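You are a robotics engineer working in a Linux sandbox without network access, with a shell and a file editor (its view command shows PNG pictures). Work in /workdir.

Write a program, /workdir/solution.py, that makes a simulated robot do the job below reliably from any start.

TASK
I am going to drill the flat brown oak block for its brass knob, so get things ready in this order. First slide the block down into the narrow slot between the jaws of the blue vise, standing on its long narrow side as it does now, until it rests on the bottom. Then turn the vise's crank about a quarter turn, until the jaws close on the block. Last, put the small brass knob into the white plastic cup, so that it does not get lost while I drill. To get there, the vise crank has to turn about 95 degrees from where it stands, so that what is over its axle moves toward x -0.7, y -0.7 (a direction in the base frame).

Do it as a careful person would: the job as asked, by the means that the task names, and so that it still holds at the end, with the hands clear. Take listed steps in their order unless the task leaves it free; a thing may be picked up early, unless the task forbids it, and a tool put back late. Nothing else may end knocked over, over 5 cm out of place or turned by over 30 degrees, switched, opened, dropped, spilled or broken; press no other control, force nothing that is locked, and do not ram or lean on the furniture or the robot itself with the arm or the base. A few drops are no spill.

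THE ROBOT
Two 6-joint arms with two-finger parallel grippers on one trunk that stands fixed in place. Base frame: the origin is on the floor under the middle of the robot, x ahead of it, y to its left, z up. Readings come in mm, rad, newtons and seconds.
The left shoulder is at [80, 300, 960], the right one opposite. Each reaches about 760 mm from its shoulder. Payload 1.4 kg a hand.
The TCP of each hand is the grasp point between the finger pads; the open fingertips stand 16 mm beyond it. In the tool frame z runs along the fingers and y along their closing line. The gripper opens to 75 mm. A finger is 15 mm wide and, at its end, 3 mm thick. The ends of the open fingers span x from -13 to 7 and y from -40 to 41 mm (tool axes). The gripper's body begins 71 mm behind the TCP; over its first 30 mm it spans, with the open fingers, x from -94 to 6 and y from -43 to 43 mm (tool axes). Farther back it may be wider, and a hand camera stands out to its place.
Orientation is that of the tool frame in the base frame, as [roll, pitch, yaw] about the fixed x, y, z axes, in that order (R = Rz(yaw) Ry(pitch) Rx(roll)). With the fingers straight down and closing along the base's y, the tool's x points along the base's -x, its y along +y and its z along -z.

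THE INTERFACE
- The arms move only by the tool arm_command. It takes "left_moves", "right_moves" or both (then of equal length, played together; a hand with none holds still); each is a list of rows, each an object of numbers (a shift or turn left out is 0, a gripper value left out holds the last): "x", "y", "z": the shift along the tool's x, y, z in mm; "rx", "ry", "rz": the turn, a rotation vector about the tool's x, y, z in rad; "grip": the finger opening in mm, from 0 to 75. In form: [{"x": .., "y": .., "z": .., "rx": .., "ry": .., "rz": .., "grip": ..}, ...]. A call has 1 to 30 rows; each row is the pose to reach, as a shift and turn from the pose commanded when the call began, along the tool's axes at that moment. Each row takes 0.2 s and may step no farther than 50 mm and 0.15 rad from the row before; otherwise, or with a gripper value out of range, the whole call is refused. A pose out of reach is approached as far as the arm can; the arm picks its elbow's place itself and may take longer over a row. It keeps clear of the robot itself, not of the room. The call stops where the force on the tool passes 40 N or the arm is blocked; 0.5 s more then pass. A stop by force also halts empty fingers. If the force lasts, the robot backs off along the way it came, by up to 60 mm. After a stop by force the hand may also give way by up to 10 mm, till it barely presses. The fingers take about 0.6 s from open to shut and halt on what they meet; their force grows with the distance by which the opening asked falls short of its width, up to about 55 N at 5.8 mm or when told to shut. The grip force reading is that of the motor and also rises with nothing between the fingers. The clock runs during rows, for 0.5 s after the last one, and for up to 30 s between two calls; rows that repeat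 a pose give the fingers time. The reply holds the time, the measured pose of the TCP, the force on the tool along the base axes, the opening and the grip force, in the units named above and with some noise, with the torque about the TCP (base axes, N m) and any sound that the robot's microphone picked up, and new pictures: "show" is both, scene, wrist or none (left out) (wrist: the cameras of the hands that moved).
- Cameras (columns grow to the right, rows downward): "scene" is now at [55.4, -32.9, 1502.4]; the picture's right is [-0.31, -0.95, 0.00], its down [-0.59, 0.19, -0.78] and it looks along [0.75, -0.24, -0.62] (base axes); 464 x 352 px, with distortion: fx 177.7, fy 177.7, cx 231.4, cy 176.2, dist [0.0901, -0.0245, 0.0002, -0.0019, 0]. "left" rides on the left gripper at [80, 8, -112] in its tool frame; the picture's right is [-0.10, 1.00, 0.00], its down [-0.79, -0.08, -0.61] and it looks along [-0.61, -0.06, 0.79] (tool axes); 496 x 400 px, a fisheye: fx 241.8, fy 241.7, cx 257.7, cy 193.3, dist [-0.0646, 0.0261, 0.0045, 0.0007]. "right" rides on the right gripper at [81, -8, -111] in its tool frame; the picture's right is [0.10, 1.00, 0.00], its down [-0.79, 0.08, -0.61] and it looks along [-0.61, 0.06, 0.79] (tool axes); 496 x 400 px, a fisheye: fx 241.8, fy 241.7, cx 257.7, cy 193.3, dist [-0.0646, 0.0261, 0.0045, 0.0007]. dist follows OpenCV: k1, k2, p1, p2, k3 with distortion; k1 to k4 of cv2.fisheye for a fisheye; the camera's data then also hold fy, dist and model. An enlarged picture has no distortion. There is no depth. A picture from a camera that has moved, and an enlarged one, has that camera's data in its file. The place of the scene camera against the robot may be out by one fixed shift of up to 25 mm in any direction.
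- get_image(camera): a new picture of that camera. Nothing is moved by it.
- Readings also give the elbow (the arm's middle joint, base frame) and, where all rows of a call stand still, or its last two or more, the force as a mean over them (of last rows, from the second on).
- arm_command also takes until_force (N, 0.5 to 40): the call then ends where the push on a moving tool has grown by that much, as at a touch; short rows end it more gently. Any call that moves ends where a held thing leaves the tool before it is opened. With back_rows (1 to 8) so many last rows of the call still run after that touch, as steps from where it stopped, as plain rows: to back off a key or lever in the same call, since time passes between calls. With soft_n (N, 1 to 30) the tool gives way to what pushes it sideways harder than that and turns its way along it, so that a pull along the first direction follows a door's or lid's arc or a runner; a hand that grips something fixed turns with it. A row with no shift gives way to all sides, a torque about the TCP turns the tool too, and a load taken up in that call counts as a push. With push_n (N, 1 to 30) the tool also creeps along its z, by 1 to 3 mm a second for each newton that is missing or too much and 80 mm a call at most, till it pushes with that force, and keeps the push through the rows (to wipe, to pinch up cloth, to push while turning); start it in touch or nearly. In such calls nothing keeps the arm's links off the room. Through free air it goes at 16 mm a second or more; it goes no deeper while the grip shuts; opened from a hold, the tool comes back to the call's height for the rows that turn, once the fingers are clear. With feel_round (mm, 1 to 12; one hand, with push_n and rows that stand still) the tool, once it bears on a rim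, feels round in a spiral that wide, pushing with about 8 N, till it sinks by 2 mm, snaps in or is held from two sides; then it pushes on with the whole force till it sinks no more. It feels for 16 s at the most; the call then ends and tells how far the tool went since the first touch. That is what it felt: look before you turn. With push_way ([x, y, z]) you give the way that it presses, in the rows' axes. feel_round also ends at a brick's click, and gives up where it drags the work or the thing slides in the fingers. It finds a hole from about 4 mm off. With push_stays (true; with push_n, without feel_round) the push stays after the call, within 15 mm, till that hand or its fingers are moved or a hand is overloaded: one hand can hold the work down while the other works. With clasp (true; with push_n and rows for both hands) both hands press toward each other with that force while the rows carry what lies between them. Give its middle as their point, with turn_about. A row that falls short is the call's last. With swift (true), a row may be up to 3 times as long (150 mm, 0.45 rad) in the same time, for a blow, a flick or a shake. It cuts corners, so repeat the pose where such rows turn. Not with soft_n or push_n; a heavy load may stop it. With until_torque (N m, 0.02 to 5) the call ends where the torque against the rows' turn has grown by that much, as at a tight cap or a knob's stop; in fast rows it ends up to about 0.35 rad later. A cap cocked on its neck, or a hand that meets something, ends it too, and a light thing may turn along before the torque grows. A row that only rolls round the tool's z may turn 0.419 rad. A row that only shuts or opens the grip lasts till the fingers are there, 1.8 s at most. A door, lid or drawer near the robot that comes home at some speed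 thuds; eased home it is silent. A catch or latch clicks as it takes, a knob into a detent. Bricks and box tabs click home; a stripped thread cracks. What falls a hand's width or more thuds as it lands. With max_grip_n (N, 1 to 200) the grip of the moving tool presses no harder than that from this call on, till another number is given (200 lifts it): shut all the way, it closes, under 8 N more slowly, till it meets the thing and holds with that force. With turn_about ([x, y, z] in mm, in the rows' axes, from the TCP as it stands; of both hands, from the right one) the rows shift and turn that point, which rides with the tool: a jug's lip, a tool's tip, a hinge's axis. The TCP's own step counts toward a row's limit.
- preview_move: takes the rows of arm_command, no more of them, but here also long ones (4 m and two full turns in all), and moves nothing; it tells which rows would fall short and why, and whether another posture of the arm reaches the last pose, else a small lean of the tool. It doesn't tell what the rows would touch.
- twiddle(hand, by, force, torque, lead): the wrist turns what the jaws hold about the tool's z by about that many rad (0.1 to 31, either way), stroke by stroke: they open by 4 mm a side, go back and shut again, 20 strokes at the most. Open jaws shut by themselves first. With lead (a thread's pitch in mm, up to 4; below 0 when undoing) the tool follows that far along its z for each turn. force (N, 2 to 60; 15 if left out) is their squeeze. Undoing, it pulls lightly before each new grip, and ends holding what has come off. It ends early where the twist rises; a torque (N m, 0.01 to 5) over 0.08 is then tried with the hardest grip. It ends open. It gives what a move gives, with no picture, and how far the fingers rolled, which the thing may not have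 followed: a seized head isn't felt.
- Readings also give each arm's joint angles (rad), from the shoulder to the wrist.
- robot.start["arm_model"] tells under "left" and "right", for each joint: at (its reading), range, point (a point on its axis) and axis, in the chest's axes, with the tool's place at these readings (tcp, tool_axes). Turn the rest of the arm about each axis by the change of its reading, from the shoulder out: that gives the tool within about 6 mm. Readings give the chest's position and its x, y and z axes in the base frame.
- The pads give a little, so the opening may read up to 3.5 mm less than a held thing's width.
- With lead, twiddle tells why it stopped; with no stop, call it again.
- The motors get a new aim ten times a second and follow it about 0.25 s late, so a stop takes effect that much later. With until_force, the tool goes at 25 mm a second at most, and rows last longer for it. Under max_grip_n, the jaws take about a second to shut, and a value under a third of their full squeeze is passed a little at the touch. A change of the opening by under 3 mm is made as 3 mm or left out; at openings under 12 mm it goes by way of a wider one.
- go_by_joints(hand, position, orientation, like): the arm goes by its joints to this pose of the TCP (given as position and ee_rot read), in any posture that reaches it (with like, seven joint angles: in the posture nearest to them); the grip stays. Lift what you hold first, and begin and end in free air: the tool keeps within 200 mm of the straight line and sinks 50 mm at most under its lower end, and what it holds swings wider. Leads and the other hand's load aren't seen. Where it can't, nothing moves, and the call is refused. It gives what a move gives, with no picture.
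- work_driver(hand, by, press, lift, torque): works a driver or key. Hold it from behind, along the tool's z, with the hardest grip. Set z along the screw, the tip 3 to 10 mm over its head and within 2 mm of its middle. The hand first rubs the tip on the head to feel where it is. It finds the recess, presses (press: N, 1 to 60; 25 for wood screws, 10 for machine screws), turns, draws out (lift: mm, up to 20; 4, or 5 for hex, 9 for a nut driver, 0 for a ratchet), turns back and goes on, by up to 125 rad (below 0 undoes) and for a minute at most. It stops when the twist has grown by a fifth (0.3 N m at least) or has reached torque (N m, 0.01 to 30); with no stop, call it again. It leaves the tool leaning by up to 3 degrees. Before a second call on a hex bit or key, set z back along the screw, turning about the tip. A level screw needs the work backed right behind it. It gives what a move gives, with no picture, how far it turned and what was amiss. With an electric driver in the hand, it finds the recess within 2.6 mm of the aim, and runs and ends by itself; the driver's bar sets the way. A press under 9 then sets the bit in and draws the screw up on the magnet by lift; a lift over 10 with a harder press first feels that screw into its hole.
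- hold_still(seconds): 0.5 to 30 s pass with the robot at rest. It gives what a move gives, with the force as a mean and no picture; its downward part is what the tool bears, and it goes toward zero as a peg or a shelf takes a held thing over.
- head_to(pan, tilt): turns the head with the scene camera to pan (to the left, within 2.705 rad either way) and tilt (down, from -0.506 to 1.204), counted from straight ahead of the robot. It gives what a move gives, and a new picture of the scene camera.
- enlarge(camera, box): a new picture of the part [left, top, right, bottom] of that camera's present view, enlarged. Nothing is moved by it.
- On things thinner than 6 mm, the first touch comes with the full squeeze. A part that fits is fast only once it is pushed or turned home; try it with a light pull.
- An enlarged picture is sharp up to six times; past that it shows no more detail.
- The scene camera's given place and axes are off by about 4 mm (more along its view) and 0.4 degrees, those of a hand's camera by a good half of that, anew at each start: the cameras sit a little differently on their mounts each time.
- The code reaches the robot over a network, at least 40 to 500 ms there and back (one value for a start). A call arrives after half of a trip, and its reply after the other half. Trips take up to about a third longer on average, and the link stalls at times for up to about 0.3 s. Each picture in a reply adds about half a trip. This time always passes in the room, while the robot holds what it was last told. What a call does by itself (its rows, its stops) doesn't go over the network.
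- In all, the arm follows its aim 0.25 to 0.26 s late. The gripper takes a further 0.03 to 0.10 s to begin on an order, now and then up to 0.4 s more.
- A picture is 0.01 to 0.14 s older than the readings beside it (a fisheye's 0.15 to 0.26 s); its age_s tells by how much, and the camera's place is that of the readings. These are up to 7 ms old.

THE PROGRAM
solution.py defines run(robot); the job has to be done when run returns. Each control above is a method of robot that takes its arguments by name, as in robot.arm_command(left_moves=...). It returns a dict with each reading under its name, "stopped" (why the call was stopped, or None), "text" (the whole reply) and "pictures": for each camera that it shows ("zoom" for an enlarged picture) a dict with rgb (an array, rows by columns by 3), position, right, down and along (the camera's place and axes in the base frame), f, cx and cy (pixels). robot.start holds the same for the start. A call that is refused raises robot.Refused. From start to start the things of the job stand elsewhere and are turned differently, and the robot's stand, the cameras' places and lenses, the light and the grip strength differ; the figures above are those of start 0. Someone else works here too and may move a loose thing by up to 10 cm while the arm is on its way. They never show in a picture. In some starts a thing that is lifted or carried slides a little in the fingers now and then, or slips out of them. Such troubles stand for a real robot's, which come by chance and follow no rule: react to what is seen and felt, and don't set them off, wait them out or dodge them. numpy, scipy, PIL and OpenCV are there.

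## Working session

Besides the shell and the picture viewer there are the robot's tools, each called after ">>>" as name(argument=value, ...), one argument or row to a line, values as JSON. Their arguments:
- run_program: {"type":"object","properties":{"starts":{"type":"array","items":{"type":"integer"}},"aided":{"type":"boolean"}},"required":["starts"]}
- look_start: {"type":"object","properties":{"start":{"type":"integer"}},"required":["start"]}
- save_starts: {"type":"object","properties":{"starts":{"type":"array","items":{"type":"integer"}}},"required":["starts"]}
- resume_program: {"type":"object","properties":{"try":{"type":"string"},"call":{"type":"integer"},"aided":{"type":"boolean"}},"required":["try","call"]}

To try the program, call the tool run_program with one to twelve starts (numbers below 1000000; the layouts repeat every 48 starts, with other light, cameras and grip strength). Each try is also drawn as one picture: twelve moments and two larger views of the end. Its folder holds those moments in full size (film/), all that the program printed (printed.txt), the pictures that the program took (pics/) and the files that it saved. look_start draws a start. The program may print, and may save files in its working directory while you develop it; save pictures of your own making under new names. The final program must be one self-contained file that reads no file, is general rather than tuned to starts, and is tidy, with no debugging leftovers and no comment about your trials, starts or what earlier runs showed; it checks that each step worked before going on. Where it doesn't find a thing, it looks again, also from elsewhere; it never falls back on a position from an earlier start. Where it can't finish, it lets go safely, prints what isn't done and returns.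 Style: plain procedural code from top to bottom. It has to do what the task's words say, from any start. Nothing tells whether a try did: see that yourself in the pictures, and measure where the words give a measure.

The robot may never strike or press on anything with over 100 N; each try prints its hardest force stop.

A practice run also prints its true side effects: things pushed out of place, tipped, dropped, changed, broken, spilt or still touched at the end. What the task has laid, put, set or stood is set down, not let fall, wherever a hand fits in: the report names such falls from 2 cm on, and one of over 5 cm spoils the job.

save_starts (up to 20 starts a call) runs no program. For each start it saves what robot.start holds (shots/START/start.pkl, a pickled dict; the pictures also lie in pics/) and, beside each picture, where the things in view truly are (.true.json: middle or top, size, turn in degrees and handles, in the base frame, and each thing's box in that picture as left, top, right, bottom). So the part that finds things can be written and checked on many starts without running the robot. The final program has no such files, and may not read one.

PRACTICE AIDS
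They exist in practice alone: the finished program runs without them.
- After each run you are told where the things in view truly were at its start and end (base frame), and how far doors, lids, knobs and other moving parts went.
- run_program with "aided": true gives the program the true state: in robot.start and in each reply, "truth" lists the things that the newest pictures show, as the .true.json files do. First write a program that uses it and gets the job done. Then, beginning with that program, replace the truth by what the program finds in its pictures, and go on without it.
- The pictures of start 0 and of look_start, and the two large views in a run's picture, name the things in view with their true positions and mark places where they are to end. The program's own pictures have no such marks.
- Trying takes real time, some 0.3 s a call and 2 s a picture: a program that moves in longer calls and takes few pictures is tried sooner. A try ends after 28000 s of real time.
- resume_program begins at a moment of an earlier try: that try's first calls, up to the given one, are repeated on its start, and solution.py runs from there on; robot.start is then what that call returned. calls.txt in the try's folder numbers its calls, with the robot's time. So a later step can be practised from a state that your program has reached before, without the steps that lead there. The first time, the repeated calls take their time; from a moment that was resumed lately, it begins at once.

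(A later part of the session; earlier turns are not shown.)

```bash
cd /workdir; cat src/g_crank.py src/h_knob.py src/z_run.py; cat hooks.py; cat build.sh sumrun.sh lg.sh
```

```text
# ---------------------------------------------------------------- the crank

CRANK_TURN, CRANK_SLACK = rad(95), rad(7)
CRANK_PULL, CRANK_DRAG = 27, 0.12
HANDLE = shift(-196, 0, CRANK_RADIUS)


def look_at_crank(robot):
    """Note the crank's pose as the head camera sees it, and return its angle from straight up."""
    for margin in (50, 110):
        view = close_up(robot, apply(world["vise"], [(-190, -90, -110), (-190, 90, 60)]), margin)
        support, angle = best_of(crank_in(view, guess) for guess in rad(np.arange(-180, 180, 30)))
        if support > 0.6:
            world["crank"] = crank_pose(world["vise"], angle)
            return wrap(angle)
    raise Trouble("the crank is not to be seen")


def hand_angle():
    """How far round the crank's axle the left hand is from straight above it."""
    _, y, z = (inv(world["vise"] @ AXLE) @ tool_pose("left"))[:3, 3]
    return np.arctan2(-y, z)


def crank_grip(start, end):
    """The left tool's pose on the crank: fingers as straight along the handle as the arm can keep through the turn."""
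    boxes = obstacles(["crank"])
    for pitch in rad((82, 75)):
        grip = HANDLE @ turn(-np.pi / 4 * X) @ tool(0, pitch)
        poses = [crank_pose(world["vise"], angle) @ shift(-back) @ grip
                 for angle in np.linspace(start, end, 5) for back in (0, 50)]
        if leeway("left", poses, boxes, opening=50) > 28:
            break
    return grip


def lead_handle(robot, grip, angles, pulls):
    """Lead the handle through these angles while pulling along it with these forces."""
    path = []
    for angle, pull in np.broadcast(angles, pulls):
        crank = crank_pose(world["vise"], angle)
        q = joints_for("left", crank @ grip)[0]
        path.append(q + force_lag("left", q, (0, 0, 0), -pull * crank[:3, :3] @ (1, CRANK_DRAG, 0)))
    follow(robot, "left", path, free=False)


def grip_on_handle():
    return inv(crank_pose(world["vise"], hand_angle())) @ tool_pose("left")


def reading_ahead(robot):
    """How far the loaded hand's reading runs ahead of the crank, as the hand's camera shows."""
    error, read = arms["left"]["error"], hand_angle()
    world["crank"] = crank_pose(world["vise"], read - rad(4))
    sight(robot, "left", "crank", first=True)
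    arms["left"]["error"] = error
    return read - turn_of(inv(world["vise"]) @ world["crank"])[0]


def wind(robot, goal):
    """Turn the gripped crank on. A steady pull takes up the spindle's play, so that the jaw follows without jumping."""
    arm, axle = arms["left"], world["vise"][:3, 0]
    grip, aim, pull, ahead = grip_on_handle(), hand_angle(), CRANK_PULL - 3, None
    lead_handle(robot, grip, aim, np.linspace(0, pull, 13)[1:])
    for _ in range(40):
        if ahead is None and hand_angle() > goal - rad(9):
            ahead = reading_ahead(robot)
        rest = goal + (ahead or 0) - hand_angle()
        if rest < rad(0.7) or aim > hand_angle() + rad(20) or arm["adrift"]:
            break
        grip = between(grip, grip_on_handle(), 0.6)
        lack = CRANK_PULL - arm["force"] @ axle
        pulls = np.linspace(pull, np.clip(pull + 0.6 * lack, 15, 40), 5)[1:]
        stretch = 0 if lack > 5 and pull < 40 else np.clip(rest, rad(1.5), rad(6.4))
        lead_handle(robot, grip, aim + stretch * np.linspace(0.25, 1, 4), pulls)
        aim, pull = aim + stretch, pulls[-1]
    lead_handle(robot, grip, aim, np.linspace(pull, np.clip(pull - arm["force"] @ axle, 0, 10), 16)[1:])


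def nudge(robot, goal):
    """Push a shaking crank on in short steps, with its handle loose between the fingers."""
    grip, aim = grip_on_handle(), hand_angle()
    while aim < goal + rad(10) and hand_angle() < goal:
        lead_handle(robot, grip, aim + rad(np.arange(1, 7)), 0)
        aim += rad(6)


def turn_crank(robot, goal):
    """One go at the crank, unless it is there already. Returns whether it has reached the goal angle."""
    arm, angle = arms["left"], look_at_crank(robot)
    if wrap(goal - angle) < CRANK_SLACK:
        return True
    grip = crank_grip(angle, goal)
    close_in(robot, "left", "crank", [grip @ shift(0, 0, -back) for back in (95, 50, 0)], 60)
    if not 17 < set_grip(robot, "left", 0, max_grip_n=200) < 25:
        raise Trouble("the fingers did not close on the crank's handle")
    lag = arm["lag"]
    for _ in range(4):
        try:
            wind(robot, goal + rad(2))
            break
        except Trouble as stop:
            arm["lag"] = lag
            if "blocked" not in str(stop):
                open_fingers(robot, "left", 34)
                nudge(robot, goal)
                break
    open_fingers(robot, "left", 55)
    world["crank"] = crank_pose(world["vise"], hand_angle())
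    move(robot, "left", shift(-58 * world["vise"][:3, 0]) @ tool_pose("left"), step=12, tries=1)
    park(robot, "left")
    return wrap(goal - look_at_crank(robot)) < CRANK_SLACK


# ---------------------------------------------------------------- the knob

PINCH = np.array([3, 0, 12])
KNOB_OPENING, CUP_OPENING = 56, 42


def knob_poses():
    """The tool's poses, from the knob, on the way to a pinch of its thick part: as steep as the arm can reach."""
    knob = world["knob"]
    pinch = apply(knob, (0, 0, -6)) if knob[2, 2] > 0.9 else apply(knob, (0, 0, -5)) * (1, 1, 0) + (knob[2, 3] + 5.5) * Z
    plans = []
    for askew, pitch in itertools.product(rad((0, 15, -15, 30, -30, 45, -45)), rad((25, 32, 39, 46, 52))):
        grip = shift(pinch) @ tool(from_shoulder(knob) + askew, pitch) @ shift(-PINCH)
        poses = [shift(rise * Z) @ grip @ shift(0, 0, -back) for rise, back in ((70, 40), (25, 15), (4, 0), (0, 0))]
        room = min(leeway("right", poses, obstacles(["knob"]), fingers=False),
                   leeway("right", poses, obstacles(["knob"], bench=False), opening=KNOB_OPENING))
        oblique = abs(knob[:3, 2] @ grip[:3, 1] * (knob[:3, 2] @ np.cross(Z, grip[:3, 1])))
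        plans.append((min(room, 22) - 10 * abs(askew) - 5 * pitch - 25 * oblique, [inv(knob) @ pose for pose in poses]))
    rating, poses = best_of(plans)
    if rating < -20:
        raise Trouble("the knob can't be gripped where it is")
    return poses


def take_knob(robot):
    *approach, grip = knob_poses()
    close_in(robot, "right", "knob", approach, KNOB_OPENING)
    move(robot, "right", world["knob"] @ grip, step=8, within=1.5, free=False)
    must_see(robot, "right", "knob")
    grasp(robot, "knob", 10, 38)
    move(robot, "right", shift(20 * Z) @ tool_pose("right") @ shift(0, 0, -15), step=8, tries=1)


def room_in_cup(pose):
    """How far the hand stays from the cup's wall, for a pose from the cup's middle."""
    balls = hand_balls("right", CUP_OPENING)
    x, y, z = apply(pose, balls[:, :3]).T
    wall = np.clip(z, -50, 50)
    return (np.hypot(np.hypot(x, y) - 39 - 0.06 * wall, z - wall) - balls[:, 3]).min()


def cup_entry():
    """The tool's poses, from the cup, over the rim and as deep inside as the hand fits."""
    cup, boxes = world["cup"], obstacles(["cup"])
    entries = []
    for pitch, ahead in itertools.product(rad(np.arange(20, 91, 5)), (0, 5, 10)):
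        over = shift(0, 0, 50 + 32) @ turn(from_shoulder(cup) * Z) @ shift(ahead) @ tool(0, pitch) @ shift(-PINCH)
        if room_in_cup(over) > 8:
            poses = (shift(0, 0, -depth) @ over for depth in range(0, 100, 4))
            inside = list(itertools.takewhile(lambda pose: room_in_cup(pose) > 7, poses))[-1]
            room = leeway("right", [cup @ over, cup @ inside], boxes)
            if room > 5:
                entries.append((2 * min(room, 15) - inside[2, 3] - 0.3 * ahead, (over, inside)))
    if not entries:
        raise Trouble("the cup is out of reach")
    return best_of(entries)[1]


def lower_into_cup(robot):
    over, inside = cup_entry()
    start, goal = tool_pose("right"), world["cup"] @ over
    before = shift(-70 * turn(from_shoulder(goal) * Z)[:3, 0] + 15 * Z) @ goal
    if leeway("right", [between(start, before, share) for share in (0.2, 0.4, 0.6, 0.8)], obstacles(), opening=35) < 20:
        raised = before.copy()
        raised[:3, 3] = start[0, 3], start[1, 3], before[2, 3] + 15
        move(robot, "right", raised, step=18, tries=1)
    move(robot, "right", before, step=18)
    must_see(robot, "right", "cup", first=True)
    over, inside = cup_entry()
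    move(robot, "right", world["cup"] @ over, step=15, within=2)
    must_see(robot, "right", "cup")
    move(robot, "right", world["cup"] @ between(over, inside, 0.6), step=8, within=2)
    move(robot, "right", world["cup"] @ inside, step=6, tries=1)
    if norm((held_pose() - world["cup"])[:2, 3]) > 22:
        raise Trouble("the knob is not over the cup's opening")
    bear(-1)
    let_go(robot, CUP_OPENING)
    move(robot, "right", shift(15 * Z) @ world["cup"] @ over, step=10, tries=1)
    move(robot, "right", before, tries=1)
    park(robot, "right")


def knob_is_in_cup(robot):
    """Whether the knob was last known within the cup's rim, and is not to be seen on the bench."""
    last = world.pop("knob", None)
    find_on_bench(robot, "cup")
    if last is None or norm((last - world["cup"])[:2, 3]) > 35 or search_bench(robot, "knob"):
        return False
    world["knob"] = last
    return True


def knob_into_cup(robot):
    """One go at the knob, unless it is in the cup already. Returns whether it is in."""
    if knob_is_in_cup(robot):
        return True
    if not arms["right"]["held"]:
        find_on_bench(robot, "knob")
        take_knob(robot)
    lower_into_cup(robot)
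    return knob_is_in_cup(robot)


# ---------------------------------------------------------------- the job

def put_back(robot):
    """Set what the right hand holds down where it was taken from."""
    place, here = arms["right"]["taken at"], held_pose()
    near = norm((here - place)[:2, 3]) < 40 or here[2, 3] < place[2, 3] + 35
    height = place[2, 3] + 20 if near else in_slot(0, JAW_TOP + 14)[2, 3]
    for pose in (here, place):
        goal = shift(0, 0, height - pose[2, 3]) @ pose @ inv(arms["right"]["held"][1])
        while joints_for("right", goal)[1] < 0:
            goal = shift(-5 * world["vise"][:3, 1]) @ goal
        move(robot, "right", goal, step=15, tries=1)
    set_down(robot, place)
    let_go(robot)


def clear_hands(robot, keep):
    """Back out of the work and park. The hand sets down what it holds unless that is the thing to keep."""
    for hand, arm in arms.items():
        if arm["held"] and arm["held"][0] != keep:
            put_back(robot)
        if not is_parked(hand):
            if not arm["held"]:
                open_fingers(robot, hand, max(arm["opening"], 50))
            withdraw(robot, hand, 40 if hand == "right" else 0, 70)
        if not arm["held"]:
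            arm["error"] = np.zeros(6)


def recover(robot, keep=None):
    for _ in range(3):
        try:
            return clear_hands(robot, keep)
        except (Trouble, robot.Refused) as trouble:
            print("While clearing the hands:", trouble)


def persist(robot, step, tries):
    """Repeat a step until it reports success."""
    for left in range(tries - 1, -1, -1):
        try:
            if step(robot):
                return True
        except (Trouble, robot.Refused) as trouble:
            print("Trouble:", trouble)
            recover(robot, keep="knob" if left else None)
    return False


def survey(robot):
    raise_and_park_both(robot)
    find_vise(robot)
    world["crank goal"] = look_at_crank(robot) + CRANK_TURN
    for name in ("cup", "knob"):
        search_bench(robot, name)
    return True


def run(robot):
    note(robot.start)
    for arm in arms.values():
        arm["command"] = arm["read"]
    steps = [("the block is not in the vise", block_into_vise, 9),
             ("the crank is not turned", lambda robot: turn_crank(robot, world["crank goal"]), 4),
             ("the knob is not in the cup", knob_into_cup, 6)]
    if persist(robot, survey, 3):
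        while steps and persist(robot, *steps[0][1:]):
            steps.pop(0)
    undone = [complaint for complaint, _, _ in steps]
    if not undone and not block_is_in_slot(robot):
        undone = ["the block is no longer in the vise"]
    print("Not done: " + ", ".join(undone) + "." if undone else "Done.")

# ---- DEV HOOKS
import time as _time, traceback as _tb
np.set_printoptions(suppress=True,precision=1,linewidth=200)
TR={}; NOW=[0]; NC=[0]; LAST={}
class Spy:
    def __init__(s,r): s.r=r; s.start=r.start; s.Refused=r.Refused; s.take(r.start)
    def take(s,x):
        t=x.get('truth')
        if t:
            for y in (t.get('things',t) if isinstance(t,dict) else t): TR[y['name']]=dict(y,t=x.get('t',NOW[0]))
        NOW[0]=x.get('t',NOW[0])
        if 'out of reach' in x.get('text',''): P('OOR',[l for l in x['text'].split('\n') if 'out of reach' in l][0][:5]+x['text'].split('as far as the arm can:')[1].split('\n')[0][-110:])
        if x.get('stopped'): P('STOP',x['stopped'][:110])
        return x
    def __getattr__(s,k):
        def f(**a): NC[0]+=1; return s.take(getattr(s.r,k)(**a))
        return f
LOG=[]
def P(*a):
    LOG.append('%5.1f c%d '%(NOW[0],NC[0])+' '.join(str(x) for x in a)); open('log.txt','a').write(LOG[-1]+'\n')
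def tv():
    t=TR['vise jaws']; v=np.array(t['top'],float)
    for c in [(731.3,-66.4),(731.3,4.3),(695.9,-31.1),(766.6,39.6)]:
        if norm(v[:2]-c)<2: v[:2]=c
    return shift(v)@turn(rad(t['yaw']+90)*Z)
KEY={'block':'oak block','knob':'cabinet knob','cup':'oil measuring cup'}
def belief(name):
    h=arms['right']['held']; p=held_pose() if h and h[0]==name else world.get(name)
    if p is None: return '-'
    q=inv(world['vise'])@p
    if name=='crank': return 'angle %.1f'%np.degrees(turn_of(q)[0])+(' true %s jaw %s'%(TR['vise crank']['now'],TR.get('vise jaw',{}).get('now')) if 'vise crank' in TR else '')
    s='%s'%q[:3,3]+(' yaw %.1f tilt %.1f'%(np.degrees(wrap(heading(q[:3,0])-np.pi/2,np.pi)),np.degrees(np.arccos(min(1,abs(q[2,2]))))) if name=='block' else '')
    t=TR.get(KEY[name])
    if t and 'vise jaws' in TR:
        s+=' | true %s'%apply(inv(tv()),t['centre'])+(' yaw %.0f tilt %.0f'%(np.degrees(wrap(rad(t['yaw'])-heading(tv()[:3,1]),np.pi)),t.get('tilt',0)) if name=='block' else '')+(' old' if NOW[0]-t['t']>1.5 else '')
    return s
def draw(v,shapes,poses,cam):
    im=np.asarray(v['rgb'])[:,:,::-1].copy(); m=outline(v,shapes,inv(cam)@np.array(poses),5)
    if len(m['body']):
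        o,g=edge_offsets(v,m,2.5)
        for u,k in zip(m['pixel'],g&(abs(o)<2)): cv2.circle(im,(int(round(u[0]*4)),int(round(u[1]*4))),4,(0,255,0) if k else (0,0,255),-1,cv2.LINE_AA,2)
    return im
_fit=fit
def fit(views,shapes,layout,*a,**k):
    x,s=_fit(views,shapes,layout,*a,**k); LAST.update(views=views,shapes=shapes,lay=layout(x),x=x,s=s); return x,s
def snap(tag):
    for i,(v,c) in enumerate(zip(LAST['views'],LAST['lay'][0])): cv2.imwrite('o%03d_%s%d.png'%(NC[0],tag,i),draw(v,LAST['shapes'],LAST['lay'][1],c))
def hook(name,after=None,before=None):
    if name not in globals(): return
    g=globals()[name]
    def f(*a,**k):
        if before: before(*a,**k)
        try: r=g(*a,**k)
        except Trouble as e:
            if not getattr(e,'told',0): P('TROUBLE in',name,str(e)[:80]); e.told=1
            raise
        if after: after(r,*a,**k)
        return r
    globals()[name]=f
def _sight(r,robot,hand,name,*a,**k):
    e=arms[hand]['error']; P('sight' if r else 'NOSIGHT',name,'sup',' '.join('%.2f'%x for x in LAST['s'][:,:2].ravel()),'d',LAST['x'][:3],'err',e[:3],np.degrees(e[3:]),belief(name)); snap(name)
def _move(r,robot,hand,goal,**k):
    m=tool_pose(hand); P('  move',apply(inv(world['vise']),goal[:3,3]).round(),'miss',inv(world['vise'])[:3,:3]@(m-goal)[:3,3],'%.1f'%np.degrees(norm(turn_of(inv(m)@goal))),'lag',(1000*arms[hand]['lag']).round(),'F',arms[hand]['force'].round())
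hook('sight',_sight); hook('move',_move)
hook('search_bench',lambda r,robot,name,*a,**k:P('find',name,r,belief(name)))
hook('block_is_in_slot',lambda r,robot:P('inslot',r,'%.2f'%LAST['s'][0,0],belief('block')))
hook('push_block_round',None,lambda robot:P('PUSH'))
hook('set_grip',lambda r,robot,hand,o,**k:P('grip',o,'->',r))
hook('travel',lambda r,robot,hand,q:P('travel',hand,(1000*(q-arms[hand]['q'])).round()))
hook('turning_place',lambda r,e,g:P('plan askew %.0f pitch %.0f back %.0f to'%(np.degrees(heading(g[:3,2])),np.degrees(np.arccos(-g[2,2])),-g[0,3]),(inv(world['vise'])@r)[:3,3]))
hook('look_at_crank',lambda r,robot:P('crank',belief('crank')))
hook('wind',lambda r,robot,goal:P('wound read %.1f'%np.degrees(hand_angle()),belief('crank')))
hook('take_knob')
GT=[0]
def _g(r,robot,name,*a): GT[0]=NOW[0]
hook('grasp',_g)
def _fg(hand):
    if arms[hand]['opening']<33 and not(arms[hand]['opening']>31):
        n=arms[hand]['held'][0]; P('SLIP',n,'%.1f s after grip'%(NOW[0]-GT[0]),belief(n)); print(LOG[-1][:130])
hook('forget_held',None,_fg)
hook('let_go',lambda r,*a,**k:P('released'))
for _n in ('take_block','slide_into_slot','block_into_vise','survey','turn_crank','knob_into_cup','turn_block','lower_into_cup','clear_hands'): hook(_n)
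_run=run
def run(robot):
    robot=Spy(robot)
    try: _run(robot)
    except Exception: P(_tb.format_exc()[-900:]); print('CRASH',LOG[-1][-150:].replace('\n',' '))
    P('end'); print('t %.0f calls %d'%(NOW[0],NC[0]),'; '.join(l.replace('stopped in ','').replace('the force on the tool passed its limit at','')[:75] for l in LOG if 'STOP' in l)[:300])
#!/bin/bash
cd /workdir; cat src/[a-z]_*.py > solution.py; [ "$1" = final ] || cat hooks.py $1 >> solution.py; python3 -m py_compile solution.py && wc -l solution.py
#!/bin/bash
for d in /workdir/runs/$1_*; do echo "== ${d##*_} $(cat $d/res.txt 2>/dev/null)"; grep -E "OOR|STOP|TROUBLE|NOSIGHT|SLIP" $d/log.txt | grep -v " c1 " | sed 's/stopped in //; s/the force on the tool passed its limit at//' | cut -c1-120 | head -${2:-6}; done
#!/bin/bash
# lg.sh run_start fromcall tocall [grep]
awk -v a=$2 -v b=$3 '{c=substr($2,2)+0} $2 ~ /^c[0-9]/ && c>=a && c<=b' runs/$1/log.txt | sed 's/  */ /g; s/\[ /[/g; s/\. / /g; s/\.\]/]/g; s/ lag \[[^]]*\]//; s/ err \[[^]]*\] \[[^]]*\]//' | grep -E "${4:-.}" | cut -c1-170
```

```bash
cd /workdir; cat src/a_geom.py src/b_shapes.py src/c_vision.py src/d_scene.py
```

```text
"""Stand the oak block in the vise, turn the crank, put the brass knob into the cup.

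Lengths are in mm and angles in rad. A pose is a 4 x 4 matrix.
"""
import itertools

import cv2
import numpy as np
from scipy.ndimage import gaussian_filter1d
from scipy.optimize import least_squares
from scipy.spatial import ConvexHull
from scipy.spatial.transform import Rotation

X, Y, Z = np.eye(3)
inv = np.linalg.inv
norm = np.linalg.norm
rad = np.radians


class Trouble(Exception):
    """A step did not go as planned."""


# ---------------------------------------------------------------- geometry

def shift(x, y=0.0, z=0.0):
    pose = np.eye(4)
    pose[:3, 3] = x if np.ndim(x) else (x, y, z)
    return pose


def turn(vector):
    pose = np.eye(4)
    pose[:3, :3] = cv2.Rodrigues(np.array(vector, float))[0]
    return pose


def turn_of(pose):
    return Rotation.from_matrix(pose[:3, :3]).as_rotvec()


def twist(six):
    return shift(six[:3]) @ turn(six[3:6])


def apply(pose, points):
    return np.asarray(points, float) @ pose[:3, :3].T + pose[:3, 3]


def turned(pose, vector, point=(0, 0, 0)):
    """The pose turned about one of its own points, by a turn that is given in the outer axes."""
    pivot = apply(pose, point)
    return shift(pivot) @ turn(vector) @ shift(-pivot) @ pose


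def heading(vector):
    return np.arctan2(vector[1], vector[0])


def wrap(angle, period=2 * np.pi):
    return (angle + period / 2) % period - period / 2


def between(start, end, share):
    pose = turn(share * turn_of(end @ inv(start))) @ start
    pose[:3, 3] = start[:3, 3] + share * (end[:3, 3] - start[:3, 3])
    return pose


def tool(yaw, pitch):
    """Fingers that close level and lean from straight down by pitch toward the heading yaw."""
    return turn(yaw * Z) @ turn((np.pi - pitch) * Y)


# ---------------------------------------------------------------- shapes

BLUE, OAK, BRASS, WHITE, BLACK, PLAIN, COVER = range(7)


def solid(look, corners):
    """A convex piece of a shape. PLAIN has no colour of its own; COVER only hides what is behind it."""
    planes = ConvexHull(corners).equations
    return look, np.array(corners, float), planes[np.unique(planes.round(4), axis=0, return_index=True)[1]]


def box(look, low, high, radius=0.0, rounded=True):
    bulge = np.array([d for d in itertools.product((0, 1, 2), repeat=3) if max(d) == 2], float) if rounded else np.eye(3)
    bulge *= radius / norm(bulge, axis=1)[:, None]
    middle, half = np.add(high, low) / 2, np.subtract(high, low) / 2 - radius
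    signs = itertools.product((-1, 1), repeat=3)
    return solid(look, np.unique(np.vstack([middle + sign * (half + bulge) for sign in signs]), axis=0))


def rod(look, rings, pose=np.eye(4)):
    """A round piece about the z axis of pose, from pairs of height and radius."""
    angles = np.linspace(0, 2 * np.pi, 28, endpoint=False)
    return solid(look, apply(pose, [(r * np.cos(a), r * np.sin(a), z) for z, r in rings for a in angles]))


def covering(shape):
    return [(COVER, corners, planes) for _, corners, planes in shape]


def hand_shape(opening):
    shape = [box(COVER, (-96, -75, -170), (12, 75, -55))]
    for side in (-1, 1):
        inner = opening / 2 - 2
        shape.append(solid(COVER, [(x, side * (inner + y), z) for z, top, thick in ((19, -16, 8), (-57, -97, 30))
                                   for x in (top, 10) for y in (0, thick)]))
    return shape


# The vise's frame: origin in the middle of the slot's floor, x along the spindle away from the crank, z up.
AXLE = shift(0, 0, -28)
CRANK_RADIUS = 75
BENCH_IN_VISE = -78
BENCH_EDGE = -28
JAW_TOP = 62
VISE = [box(BLUE, (-60.5, -54.7, 7), (-27, 54.7, 61.5), 8), box(BLUE, (27, -54.7, 7), (60.5, 54.7, 61.5), 8),
        box(BLUE, (-68.4, -29.7, -57.6), (-26.5, 29.7, 12), 10), box(BLUE, (27, -34.2, -75), (132.5, 34.2, 21), 9),
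        box(BLUE, (2, -71, -78), (155, 71, -67), 4, rounded=False),
        box(PLAIN, (-27, -54.7, 34), (-21, 54.7, 61.3)), box(PLAIN, (21, -54.7, 34), (27, 54.7, 61.3)),
        box(PLAIN, (60, -29, 22), (133, 29, 28)), box(PLAIN, (-40, -19, -45), (30, 19, 0)),
        rod(PLAIN, [(-172, 10.8), (-68, 10.8)], AXLE @ turn(np.pi / 2 * Y))]
CRANK = [rod(BLACK, [(-223, 10.6), (-160, 10.6)], shift(0, 0, CRANK_RADIUS) @ turn(np.pi / 2 * Y)),
         rod(PLAIN, [(0, 6), (68, 6)], shift(-163.5))]
BLOCK_HALF = np.array([50, 15, 37.5])
BLOCK = [box(OAK, -BLOCK_HALF, BLOCK_HALF, 1.8, rounded=False)]
KNOB = [rod(BRASS, [(-13.5, 14.3), (-10, 15.7), (-4.2, 15.7), (1.5, 6.5)]), rod(BRASS, [(1.5, 6.5), (7.5, 6.5)]),
        rod(BRASS, [(7.5, 6.5), (12.5, 9.8), (13.5, 9.8)])]
CUP = [rod(WHITE, [(-50, 36), (50, 42.2)])]


# ---------------------------------------------------------------- vision

def view_of(picture):
    """A picture with its camera's pose and, for each look, a map of how much a pixel has that look."""
    rgb = np.asarray(picture["rgb"], np.float32)
    log = np.log(cv2.GaussianBlur(rgb, (0, 0), 0.7) + 4)
    warm = log[..., 0] - log[..., 2]
    red = log[..., 0] - log[..., 1] - 0.33 * warm
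    light = log.mean(axis=2)
    maps = np.array([
        -np.clip(warm, -0.9, 0.2) / 0.5,
        np.clip(warm - 4 * np.maximum(red - 0.1, 0) - 4 * np.maximum(-red - 0.08, 0), 0.35, 1.8) / 0.3,
        np.clip(warm - 3 * red, 0.7, 2.2) / 0.6,
        -np.minimum(np.abs(warm - 0.1), 0.8) / 0.3 + 0.7 * np.minimum(light, 4.7),
        -light / 0.7], np.float32)
    pose = shift(picture["position"])
    axes = np.transpose([picture["right"], picture["down"], picture["along"]])
    pose[:3, :3] = Rotation.from_matrix(axes).as_matrix()
    return dict(picture, pose=pose, maps=maps, shade=np.sqrt(cv2.GaussianBlur(rgb, (0, 0), 0.6)))


def project(view, points):
    """Pixels of points that are given in the camera's axes."""
    x, y, z = points[..., 0], points[..., 1], points[..., 2]
    k = view.get("dist")
    if view.get("model") == "fisheye":
        across = np.maximum(np.hypot(x, y), 1e-9)
        angle = np.arctan2(across, z)
        scale = angle * np.polyval([k[3], k[2], k[1], k[0], 1], angle ** 2) / across
        u, v = x * scale, y * scale
    else:
        u, v = x / np.maximum(z, 1), y / np.maximum(z, 1)
        if k is not None:
            square = np.minimum(u * u + v * v, 3.5)
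            scale = np.polyval([k[4], k[1], k[0], 1], square)
            u, v = (u * scale + 2 * k[2] * u * v + k[3] * (square + 2 * u * u),
                    v * scale + 2 * k[3] * u * v + k[2] * (square + 2 * v * v))
    return np.stack([view["cx"] + view["f"] * u, view["cy"] + view.get("fy", view["f"]) * v], axis=-1)


def in_picture(view, pixels, margin=3):
    rows, columns = view["shade"].shape[:2]
    inside = np.all((pixels >= margin) & (pixels < (columns - margin, rows - margin)), axis=-1)
    if view.get("model") == "fisheye":
        inside &= norm(pixels - (view["cx"], view["cy"]), axis=-1) < 0.5 * columns
    return inside


def sample(image, pixels):
    return cv2.remap(image, pixels.astype(np.float32), None, cv2.INTER_LINEAR, borderMode=cv2.BORDER_REPLICATE)


def first_hit(solids, rays, own):
    """For rays from the camera: how far the first solid other than their own is, and which one it is."""
    depth, which = np.full(len(rays), np.inf), np.full(len(rays), -1)
    for index, (_, _, corners, planes) in enumerate(solids):
        middle = corners.mean(axis=0)
        along = rays @ middle / norm(rays, axis=1)
        near = np.flatnonzero((middle @ middle - along ** 2 < norm(corners - middle, axis=1).max() ** 2) & (own != index))
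        slope = rays[near] @ planes[:, :3].T
        cut = -planes[:, 3] / np.where(np.abs(slope) < 1e-9, 1e-9, slope)
        enter, leave = np.where(slope < 0, cut, 0).max(axis=1), np.where(slope >= 0, cut, np.inf).min(axis=1)
        hit = (enter < leave) & (enter < depth[near])
        depth[near[hit]], which[near[hit]] = enter[hit], index
    return depth, which


def outline(view, shapes, poses, step=4):
    """Points on the visible outlines of shapes, whose poses are given in the camera's axes."""
    solids = [(body, look, apply(pose, corners), planes @ inv(pose))
              for body, (shape, pose) in enumerate(zip(shapes, poses)) for look, corners, planes in shape]
    points, edges, own = [np.zeros((0, 3))], [np.zeros((0, 3))], [np.zeros(0, int)]
    for index, (_, look, corners, _) in enumerate(solids):
        ahead = corners.mean(axis=0) / norm(corners.mean(axis=0))
        depth = corners @ ahead
        if look == COVER or depth.min() < 5:
            continue
        side = np.cross(Y, ahead) / norm(np.cross(Y, ahead))
        flat = corners @ np.transpose([side, np.cross(ahead, side)]) * view["f"] / depth[:, None]
        ring = ConvexHull(flat).vertices
        ring = np.append(ring, ring[0])
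        run = np.append(0, np.cumsum(norm(np.diff(flat[ring], axis=0), axis=1)))
        at = np.arange(step / 2, run[-1], max(step, run[-1] / 200))
        piece = np.searchsorted(run, at) - 1
        a, b, share = ring[piece], ring[piece + 1], (at - run[piece]) / np.diff(run)[piece]
        share = share * depth[a] / (share * depth[a] + (1 - share) * depth[b])
        points.append(corners[a] + share[:, None] * (corners[b] - corners[a]))
        edges.append(corners[b] - corners[a])
        own.append(np.full(len(at), index))
    points, edges, own = np.concatenate(points), np.concatenate(edges), np.concatenate(own)
    pixels = project(view, points)
    keep = in_picture(view, pixels) & (points[:, 2] > 5)
    points, edges, own, pixels = points[keep], edges[keep], own[keep], pixels[keep]
    outward = np.cross(edges, points)
    outward *= (norm(points, axis=1) / norm(outward, axis=1) / view["f"])[:, None]
    inner, _ = first_hit(solids, points - outward, own)
    outer, behind = first_hit(solids, points + 2.5 * outward, own)
    tangent = project(view, points + 0.01 * edges) - pixels
    normals = tangent[:, ::-1] * (1, -1) / norm(tangent, axis=1)[:, None]
    bodies, looks = np.array([solid[:2] for solid in solids] + [(-1, PLAIN)]).T
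    plain = looks[own] == PLAIN
    keep = (np.minimum(inner, outer) > 0.995) & (looks[own] != looks[behind])
    keep &= ~plain | (bodies[own] == bodies[behind])
    normals[plain] *= -1
    local = np.einsum("nij,nj->ni", inv(poses)[bodies[own], :3], np.c_[points, np.ones(len(points))])
    found = dict(body=bodies[own], look=np.where(plain, looks[behind], looks[own]),
                 point=local, pixel=pixels, normal=normals)
    return {key: value[keep] for key, value in found.items()}


def pixels_of(view, marks, poses):
    pose = np.asarray(poses)[marks["body"]]
    return project(view, np.einsum("nij,nj->ni", pose[:, :3, :3], marks["point"]) + pose[:, :3, 3])


def rough_match(view, marks, pixels, blur):
    """How well the look falls off outward at each outline point, for many placings of the outline."""
    match = np.zeros(pixels.shape[:2], np.float32)
    for look in np.unique(marks["look"]):
        if (look, blur) not in view:
            soft = cv2.GaussianBlur(view["maps"][look], (0, 0), blur)
            view[look, blur] = np.dstack(np.gradient(soft)[::-1]) * np.float32(-2.5 * blur)
        some = marks["look"] == look
        slope = sample(view[look, blur], pixels[:, some])
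        match[:, some] = np.tanh(1.5 * (slope * marks["normal"][some].astype(np.float32)).sum(axis=2))
    return match * in_picture(view, pixels, 0)


def edge_offsets(view, marks, reach):
    """How far outward of each outline point the picture has a fitting edge, and whether it has one."""
    steps = np.arange(-reach - 3, reach + 3.1, 0.5)
    lines = marks["pixel"][:, None] + steps[None, :, None] * marks["normal"][:, None]
    rows = np.arange(len(lines))
    likeness = np.array([sample(image, lines) for image in view["maps"]])[marks["look"], rows]
    fall = np.tanh(np.maximum(-15 * gaussian_filter1d(likeness, 3, axis=1, order=1), 0))
    sharp = norm(gaussian_filter1d(sample(view["shade"], lines), 1.2, axis=1, order=1), axis=2)
    strength = fall * np.sqrt(sharp)
    best = np.argmax((strength * np.exp(-0.5 * (steps / reach) ** 2))[:, 2:-2], axis=1) + 2
    for _ in range(3):
        best = np.clip(best + np.sign(strength[rows, best + 1] - strength[rows, best - 1]).astype(int)
                       * (np.maximum(strength[rows, best + 1], strength[rows, best - 1]) > strength[rows, best]),
                       1, len(steps) - 2)
    a, b, c = strength[rows, best - 1], strength[rows, best], strength[rows, best + 1]
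    offset = steps[best] + 0.5 * np.clip(0.5 * (a - c) / np.minimum(a - 2 * b + c, -1e-9), -1, 1)
    return offset, fall[rows, best] > 0.45


def fit(views, shapes, layout, spread, blurs=(8, 4), reaches=(6, 4, 3, 2)):
    """Find the numbers at which the outlines of the shapes lie on the edges in the pictures.

    layout(numbers) gives the poses of the cameras and of the shapes; the numbers are expected
    within about spread of zero. Returns them and, for each view and shape, the share of the
    visible outline that lies on an edge.
    """
    spread = np.asarray(spread, float)
    random = np.random.default_rng(0)

    def seen(z):
        cameras, poses = layout(z * spread)
        return [inv(camera) @ np.array(poses) for camera in cameras]

    def linear(z, step):
        nudged = [seen(z + 0.01 * axis) for axis in np.eye(len(z))]
        for index, (view, poses) in enumerate(zip(views, seen(z))):
            marks = outline(view, shapes, poses, step)
            moved = np.stack([pixels_of(view, marks, other[index]) for other in nudged], axis=2)
            if len(moved):
                yield view, marks, (moved - marks["pixel"][..., None]) / 0.01

    z = np.zeros(len(spread))
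    for stage, blur in enumerate(blurs):
        parts = list(linear(z, 1.2 * blur + 2))
        if not parts:
            break
        slopes = np.concatenate([slope for _, _, slope in parts])
        _, gain, axes = np.linalg.svd(slopes.reshape(-1, len(z)) / np.sqrt(len(slopes)), full_matrices=False)
        best = np.zeros((1, len(z)))
        for scatter in (1e4, 1e4, 1.5 * blur, 0.8 * blur, 0.4 * blur)[2 * (stage > 0):]:
            noise = random.normal(size=(1500 if scatter > 100 else 500, len(gain)))
            noise = noise * np.minimum(1.2 if scatter > 100 else 0.4, scatter / (gain + 1e-9)) @ axes
            tries = np.vstack([best, noise + (0 if scatter > 100 else best[random.integers(len(best), size=len(noise))])])
            match = np.hstack([rough_match(view, marks, marks["pixel"] + np.moveaxis(slope @ tries.T, 2, 0), blur)
                               for view, marks, slope in parts])
            best = tries[np.argsort(0.004 * ((z + tries) ** 2).sum(axis=1) - match.mean(axis=1))[:20]]
        z = z + best[0]
    for reach in reaches:
        rows, offsets = [np.zeros((0, len(z)))], [np.zeros(0)]
        for view, marks, slope in linear(z, 4):
            offset, good = edge_offsets(view, marks, reach)
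            rows.append(np.einsum("ni,nij->nj", marks["normal"], slope)[good])
            offsets.append(offset[good])
        rows, offsets, change = np.concatenate(rows), np.concatenate(offsets), np.zeros(len(z))
        for _ in range(6):
            weight = min(2, 60 / (len(rows) + 1)) / (1 + ((offsets - rows @ change) / (0.35 * reach)) ** 2)
            change = np.linalg.solve(rows.T * weight @ rows + np.eye(len(z)), rows.T * weight @ offsets - z)
        z = z + change
    support = np.zeros((len(views), len(shapes)))
    for index, (view, poses) in enumerate(zip(views, seen(z))):
        marks = outline(view, shapes, poses)
        if len(marks["body"]):
            offset, good = edge_offsets(view, marks, 2.5)
            slack = 1.3 + 0.5 * view["f"] / norm(poses[marks["body"], :3, 3], axis=1)
            hits = np.bincount(marks["body"], good * np.exp(-0.5 * (offset / slack) ** 2), len(shapes))
            support[index] = hits / np.maximum(np.bincount(marks["body"], minlength=len(shapes)), 20)
    return z * spread, support


# ---------------------------------------------------------------- finding things

BENCH_GUESS = 880
WORK_AREA = ((-60, -640), (340, -50))
# The ways a thing can rest: its turn, the height of its middle, and how many headings 30 degrees apart differ.
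STANCES = {"block": [(np.eye(4), 37.5, 6), (turn(np.pi / 2 * X), 15, 6), (turn(np.pi / 2 * Y), 50, 6)],
           "knob": [(np.eye(4), 13.5, 1), (turn(np.pi * X), 13.5, 1), (turn(rad(109) * Y), 13.5, 12)],
           "cup": [(np.eye(4), 50, 1)]}
SHAPES = {"vise": VISE, "crank": CRANK, "block": BLOCK, "knob": KNOB, "cup": CUP}
world = {}


def crank_pose(vise, angle):
    return vise @ AXLE @ turn(angle * X)


def on_plane(view, pixels, height):
    """Where the rays through pixels meet a level plane."""
    flat = (np.asarray(pixels, float) - (view["cx"], view["cy"])) / view["f"]
    rays = np.concatenate([flat, np.ones(flat.shape[:-1] + (1,))], axis=-1)
    for _ in range(0 if view.get("dist") is None else 6):
        rays[..., :2] += 0.8 * (pixels - project(view, rays)) / view["f"]
    rays = rays @ view["pose"][:3, :3].T
    eye = view["pose"][:3, 3]
    return eye + rays * ((height - eye[2]) / np.minimum(rays[..., 2:], -1e-3))


def spots(view, look, size, height, allowed, count):
    """The places on a level plane where a patch of this look and about this size stands out most."""
    rows, columns = view["shade"].shape[:2]
    places = on_plane(view, np.dstack(np.meshgrid(np.arange(columns), np.arange(rows))), height)
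    blur = 0.25 * size * view["f"] / (1.3 * (view["pose"][2, 3] - height))
    image = view["maps"][look]
    contrast = cv2.GaussianBlur(image, (0, 0), blur) - cv2.GaussianBlur(image, (0, 0), 2.5 * blur)
    peaks = (contrast == cv2.dilate(contrast, np.ones((2 * int(blur) + 3,) * 2))) & (contrast > 0.05) & allowed(places)
    return places[peaks][np.argsort(-contrast[peaks])[:count]]


def close_up(robot, points, margin, eye=None):
    """An enlarged picture that shows these points with a margin in mm, from the head unless another view is given."""
    eye = eye or world["scene"]
    local = apply(inv(eye["pose"]), np.atleast_2d(points))
    pixels = project(eye, local)
    size = np.array(eye["shade"].shape[1::-1])
    half = np.ptp(pixels, axis=0) / 2 + margin * eye["f"] / norm(local, axis=1).mean()
    half = size * np.clip((half / size).max(), 0.085, 0.5)
    middle = np.clip((pixels.min(axis=0) + pixels.max(axis=0)) / 2, half, size - half)
    corners = [int(value) for value in np.r_[middle - half, middle + half]]
    view = view_of(robot.enlarge(camera=eye.get("hand", "scene"), box=corners)["pictures"]["zoom"])
    view["pose"] = eye.get("correction", np.eye(4)) @ view["pose"]
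    return view


def look_toward(robot, pan, tilt=0.7):
    world["scene"] = view_of(robot.head_to(pan=float(pan), tilt=tilt)["pictures"]["scene"])


def has_heading(name, pose):
    return name not in ("knob", "cup") or abs(pose[2, 2]) < 0.9


def fit_level(view, name, pose, spread, **stages):
    """Fit a thing that may shift and turn about the vertical. Returns its support and its pose."""
    others = [key for key in SHAPES if key in world and key != name]
    shapes = [SHAPES[name]] + [covering(SHAPES[key]) for key in others]
    fixed = [world[key] for key in others]

    def placed(x):
        return shift(x[:3]) @ turned(pose, x[3] * Z * has_heading(name, pose))

    x, support = fit([view], shapes, lambda x: ([view["pose"]], [placed(x)] + fixed), spread, **stages)
    return support[0, 0], placed(x)


def best_of(fits):
    return max(fits, key=lambda found: found[0], default=(0, None))


def vise_in(view, spot):
    guesses = [shift(spot) @ turn((heading(spot) + yaw) * Z) @ shift(-20, 0, 5) for yaw in rad(np.arange(-100, 101, 20))]
    support, pose = best_of(fit_level(view, "vise", guess, (20, 20, 10, 0.15), blurs=(8,), reaches=(6, 4))
                            for guess in guesses)
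    return fit_level(view, "vise", pose, (10, 10, 12, 0.05), blurs=(4,))


def crank_in(view, guess):
    """The support for the crank near this angle from straight up, and its angle."""
    def layout(x):
        return [view["pose"]], [crank_pose(world["vise"] @ shift(x[1:]), guess + x[0]), world["vise"]]

    x, support = fit([view], [CRANK, covering(VISE)], layout, (0.25, 3, 0.7, 0.7), blurs=(5,), reaches=(4, 3, 2))
    return support[0, 0], guess + x[0]


def find_vise(robot):
    for pan in (0, 0.7, -0.7):
        look_toward(robot, pan)
        for spot in spots(world["scene"], BLUE, 150, BENCH_GUESS + 75, lambda p: norm(p[..., :2], axis=-1) < 1100, 3):
            support, pose = vise_in(close_up(robot, spot, 190), spot)
            if support < 0.55:
                continue
            look_toward(robot, heading(apply(pose, (0, -150, 0)) - (50, 0, 0)))
            view = close_up(robot, apply(pose, [(-225, 0, 50), (-225, -80, -30), (150, 0, 0)]), 70)
            support, pose = fit_level(view, "vise", pose, (10, 10, 12, 0.05))
            if support >= 0.55:
                world["vise"] = pose
                return
    raise Trouble("the vise is not to be seen")


def bench_height():
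    return world["vise"][2, 3] + BENCH_IN_VISE


def in_work_area(places):
    local = apply(inv(world["vise"]), places)[..., :2]
    return np.all((local > WORK_AREA[0]) & (local < WORK_AREA[1]), axis=-1)


def thing_in(view, name, spot):
    """Fit a loose thing that stands on the bench about where the ray to spot passes."""
    pixel = project(view, apply(inv(view["pose"]), spot))
    guesses = [shift(on_plane(view, pixel, bench_height() + height)) @ turn(rad(30 * step) * Z) @ lie
               for lie, height, headings in STANCES[name] for step in range(headings)]
    reach = 8 if name == "knob" else 18
    fits = [fit_level(view, name, guess, (reach, reach, 1.5, 0.25), blurs=(8,), reaches=(6, 4)) for guess in guesses]
    fits.sort(key=lambda found: -found[0])
    return best_of(fit_level(view, name, pose, (4, 4, 2, 0.1), blurs=(), reaches=(4, 3, 2)) for _, pose in fits[:6])


def search_bench(robot, name, eye=None, parts=1):
    """Look for a loose thing all over the bench, in so many close-ups, and note its pose. Returns whether it was found."""
    world.pop(name, None)
    look, size, height = {"block": (OAK, 70, 35), "knob": (BRASS, 28, 13), "cup": (WHITE, 90, 50)}[name]
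    (near, right), (far, left) = WORK_AREA
    cuts = np.linspace(left, right, parts + 1)
    found = []
    for strip in zip(cuts, cuts[1:]):
        corners = apply(world["vise"], [(x, y, BENCH_IN_VISE + 40) for x in (near, far) for y in strip])
        for spot in spots(close_up(robot, corners, 10, eye), look, size, bench_height() + height, in_work_area, 5):
            if best_of(found)[0] < 0.8:
                found.append(thing_in(close_up(robot, spot, 100, eye), name, spot))
    support, pose = best_of(found)
    if support > 0.65:
        world[name] = pose
    return name in world
```

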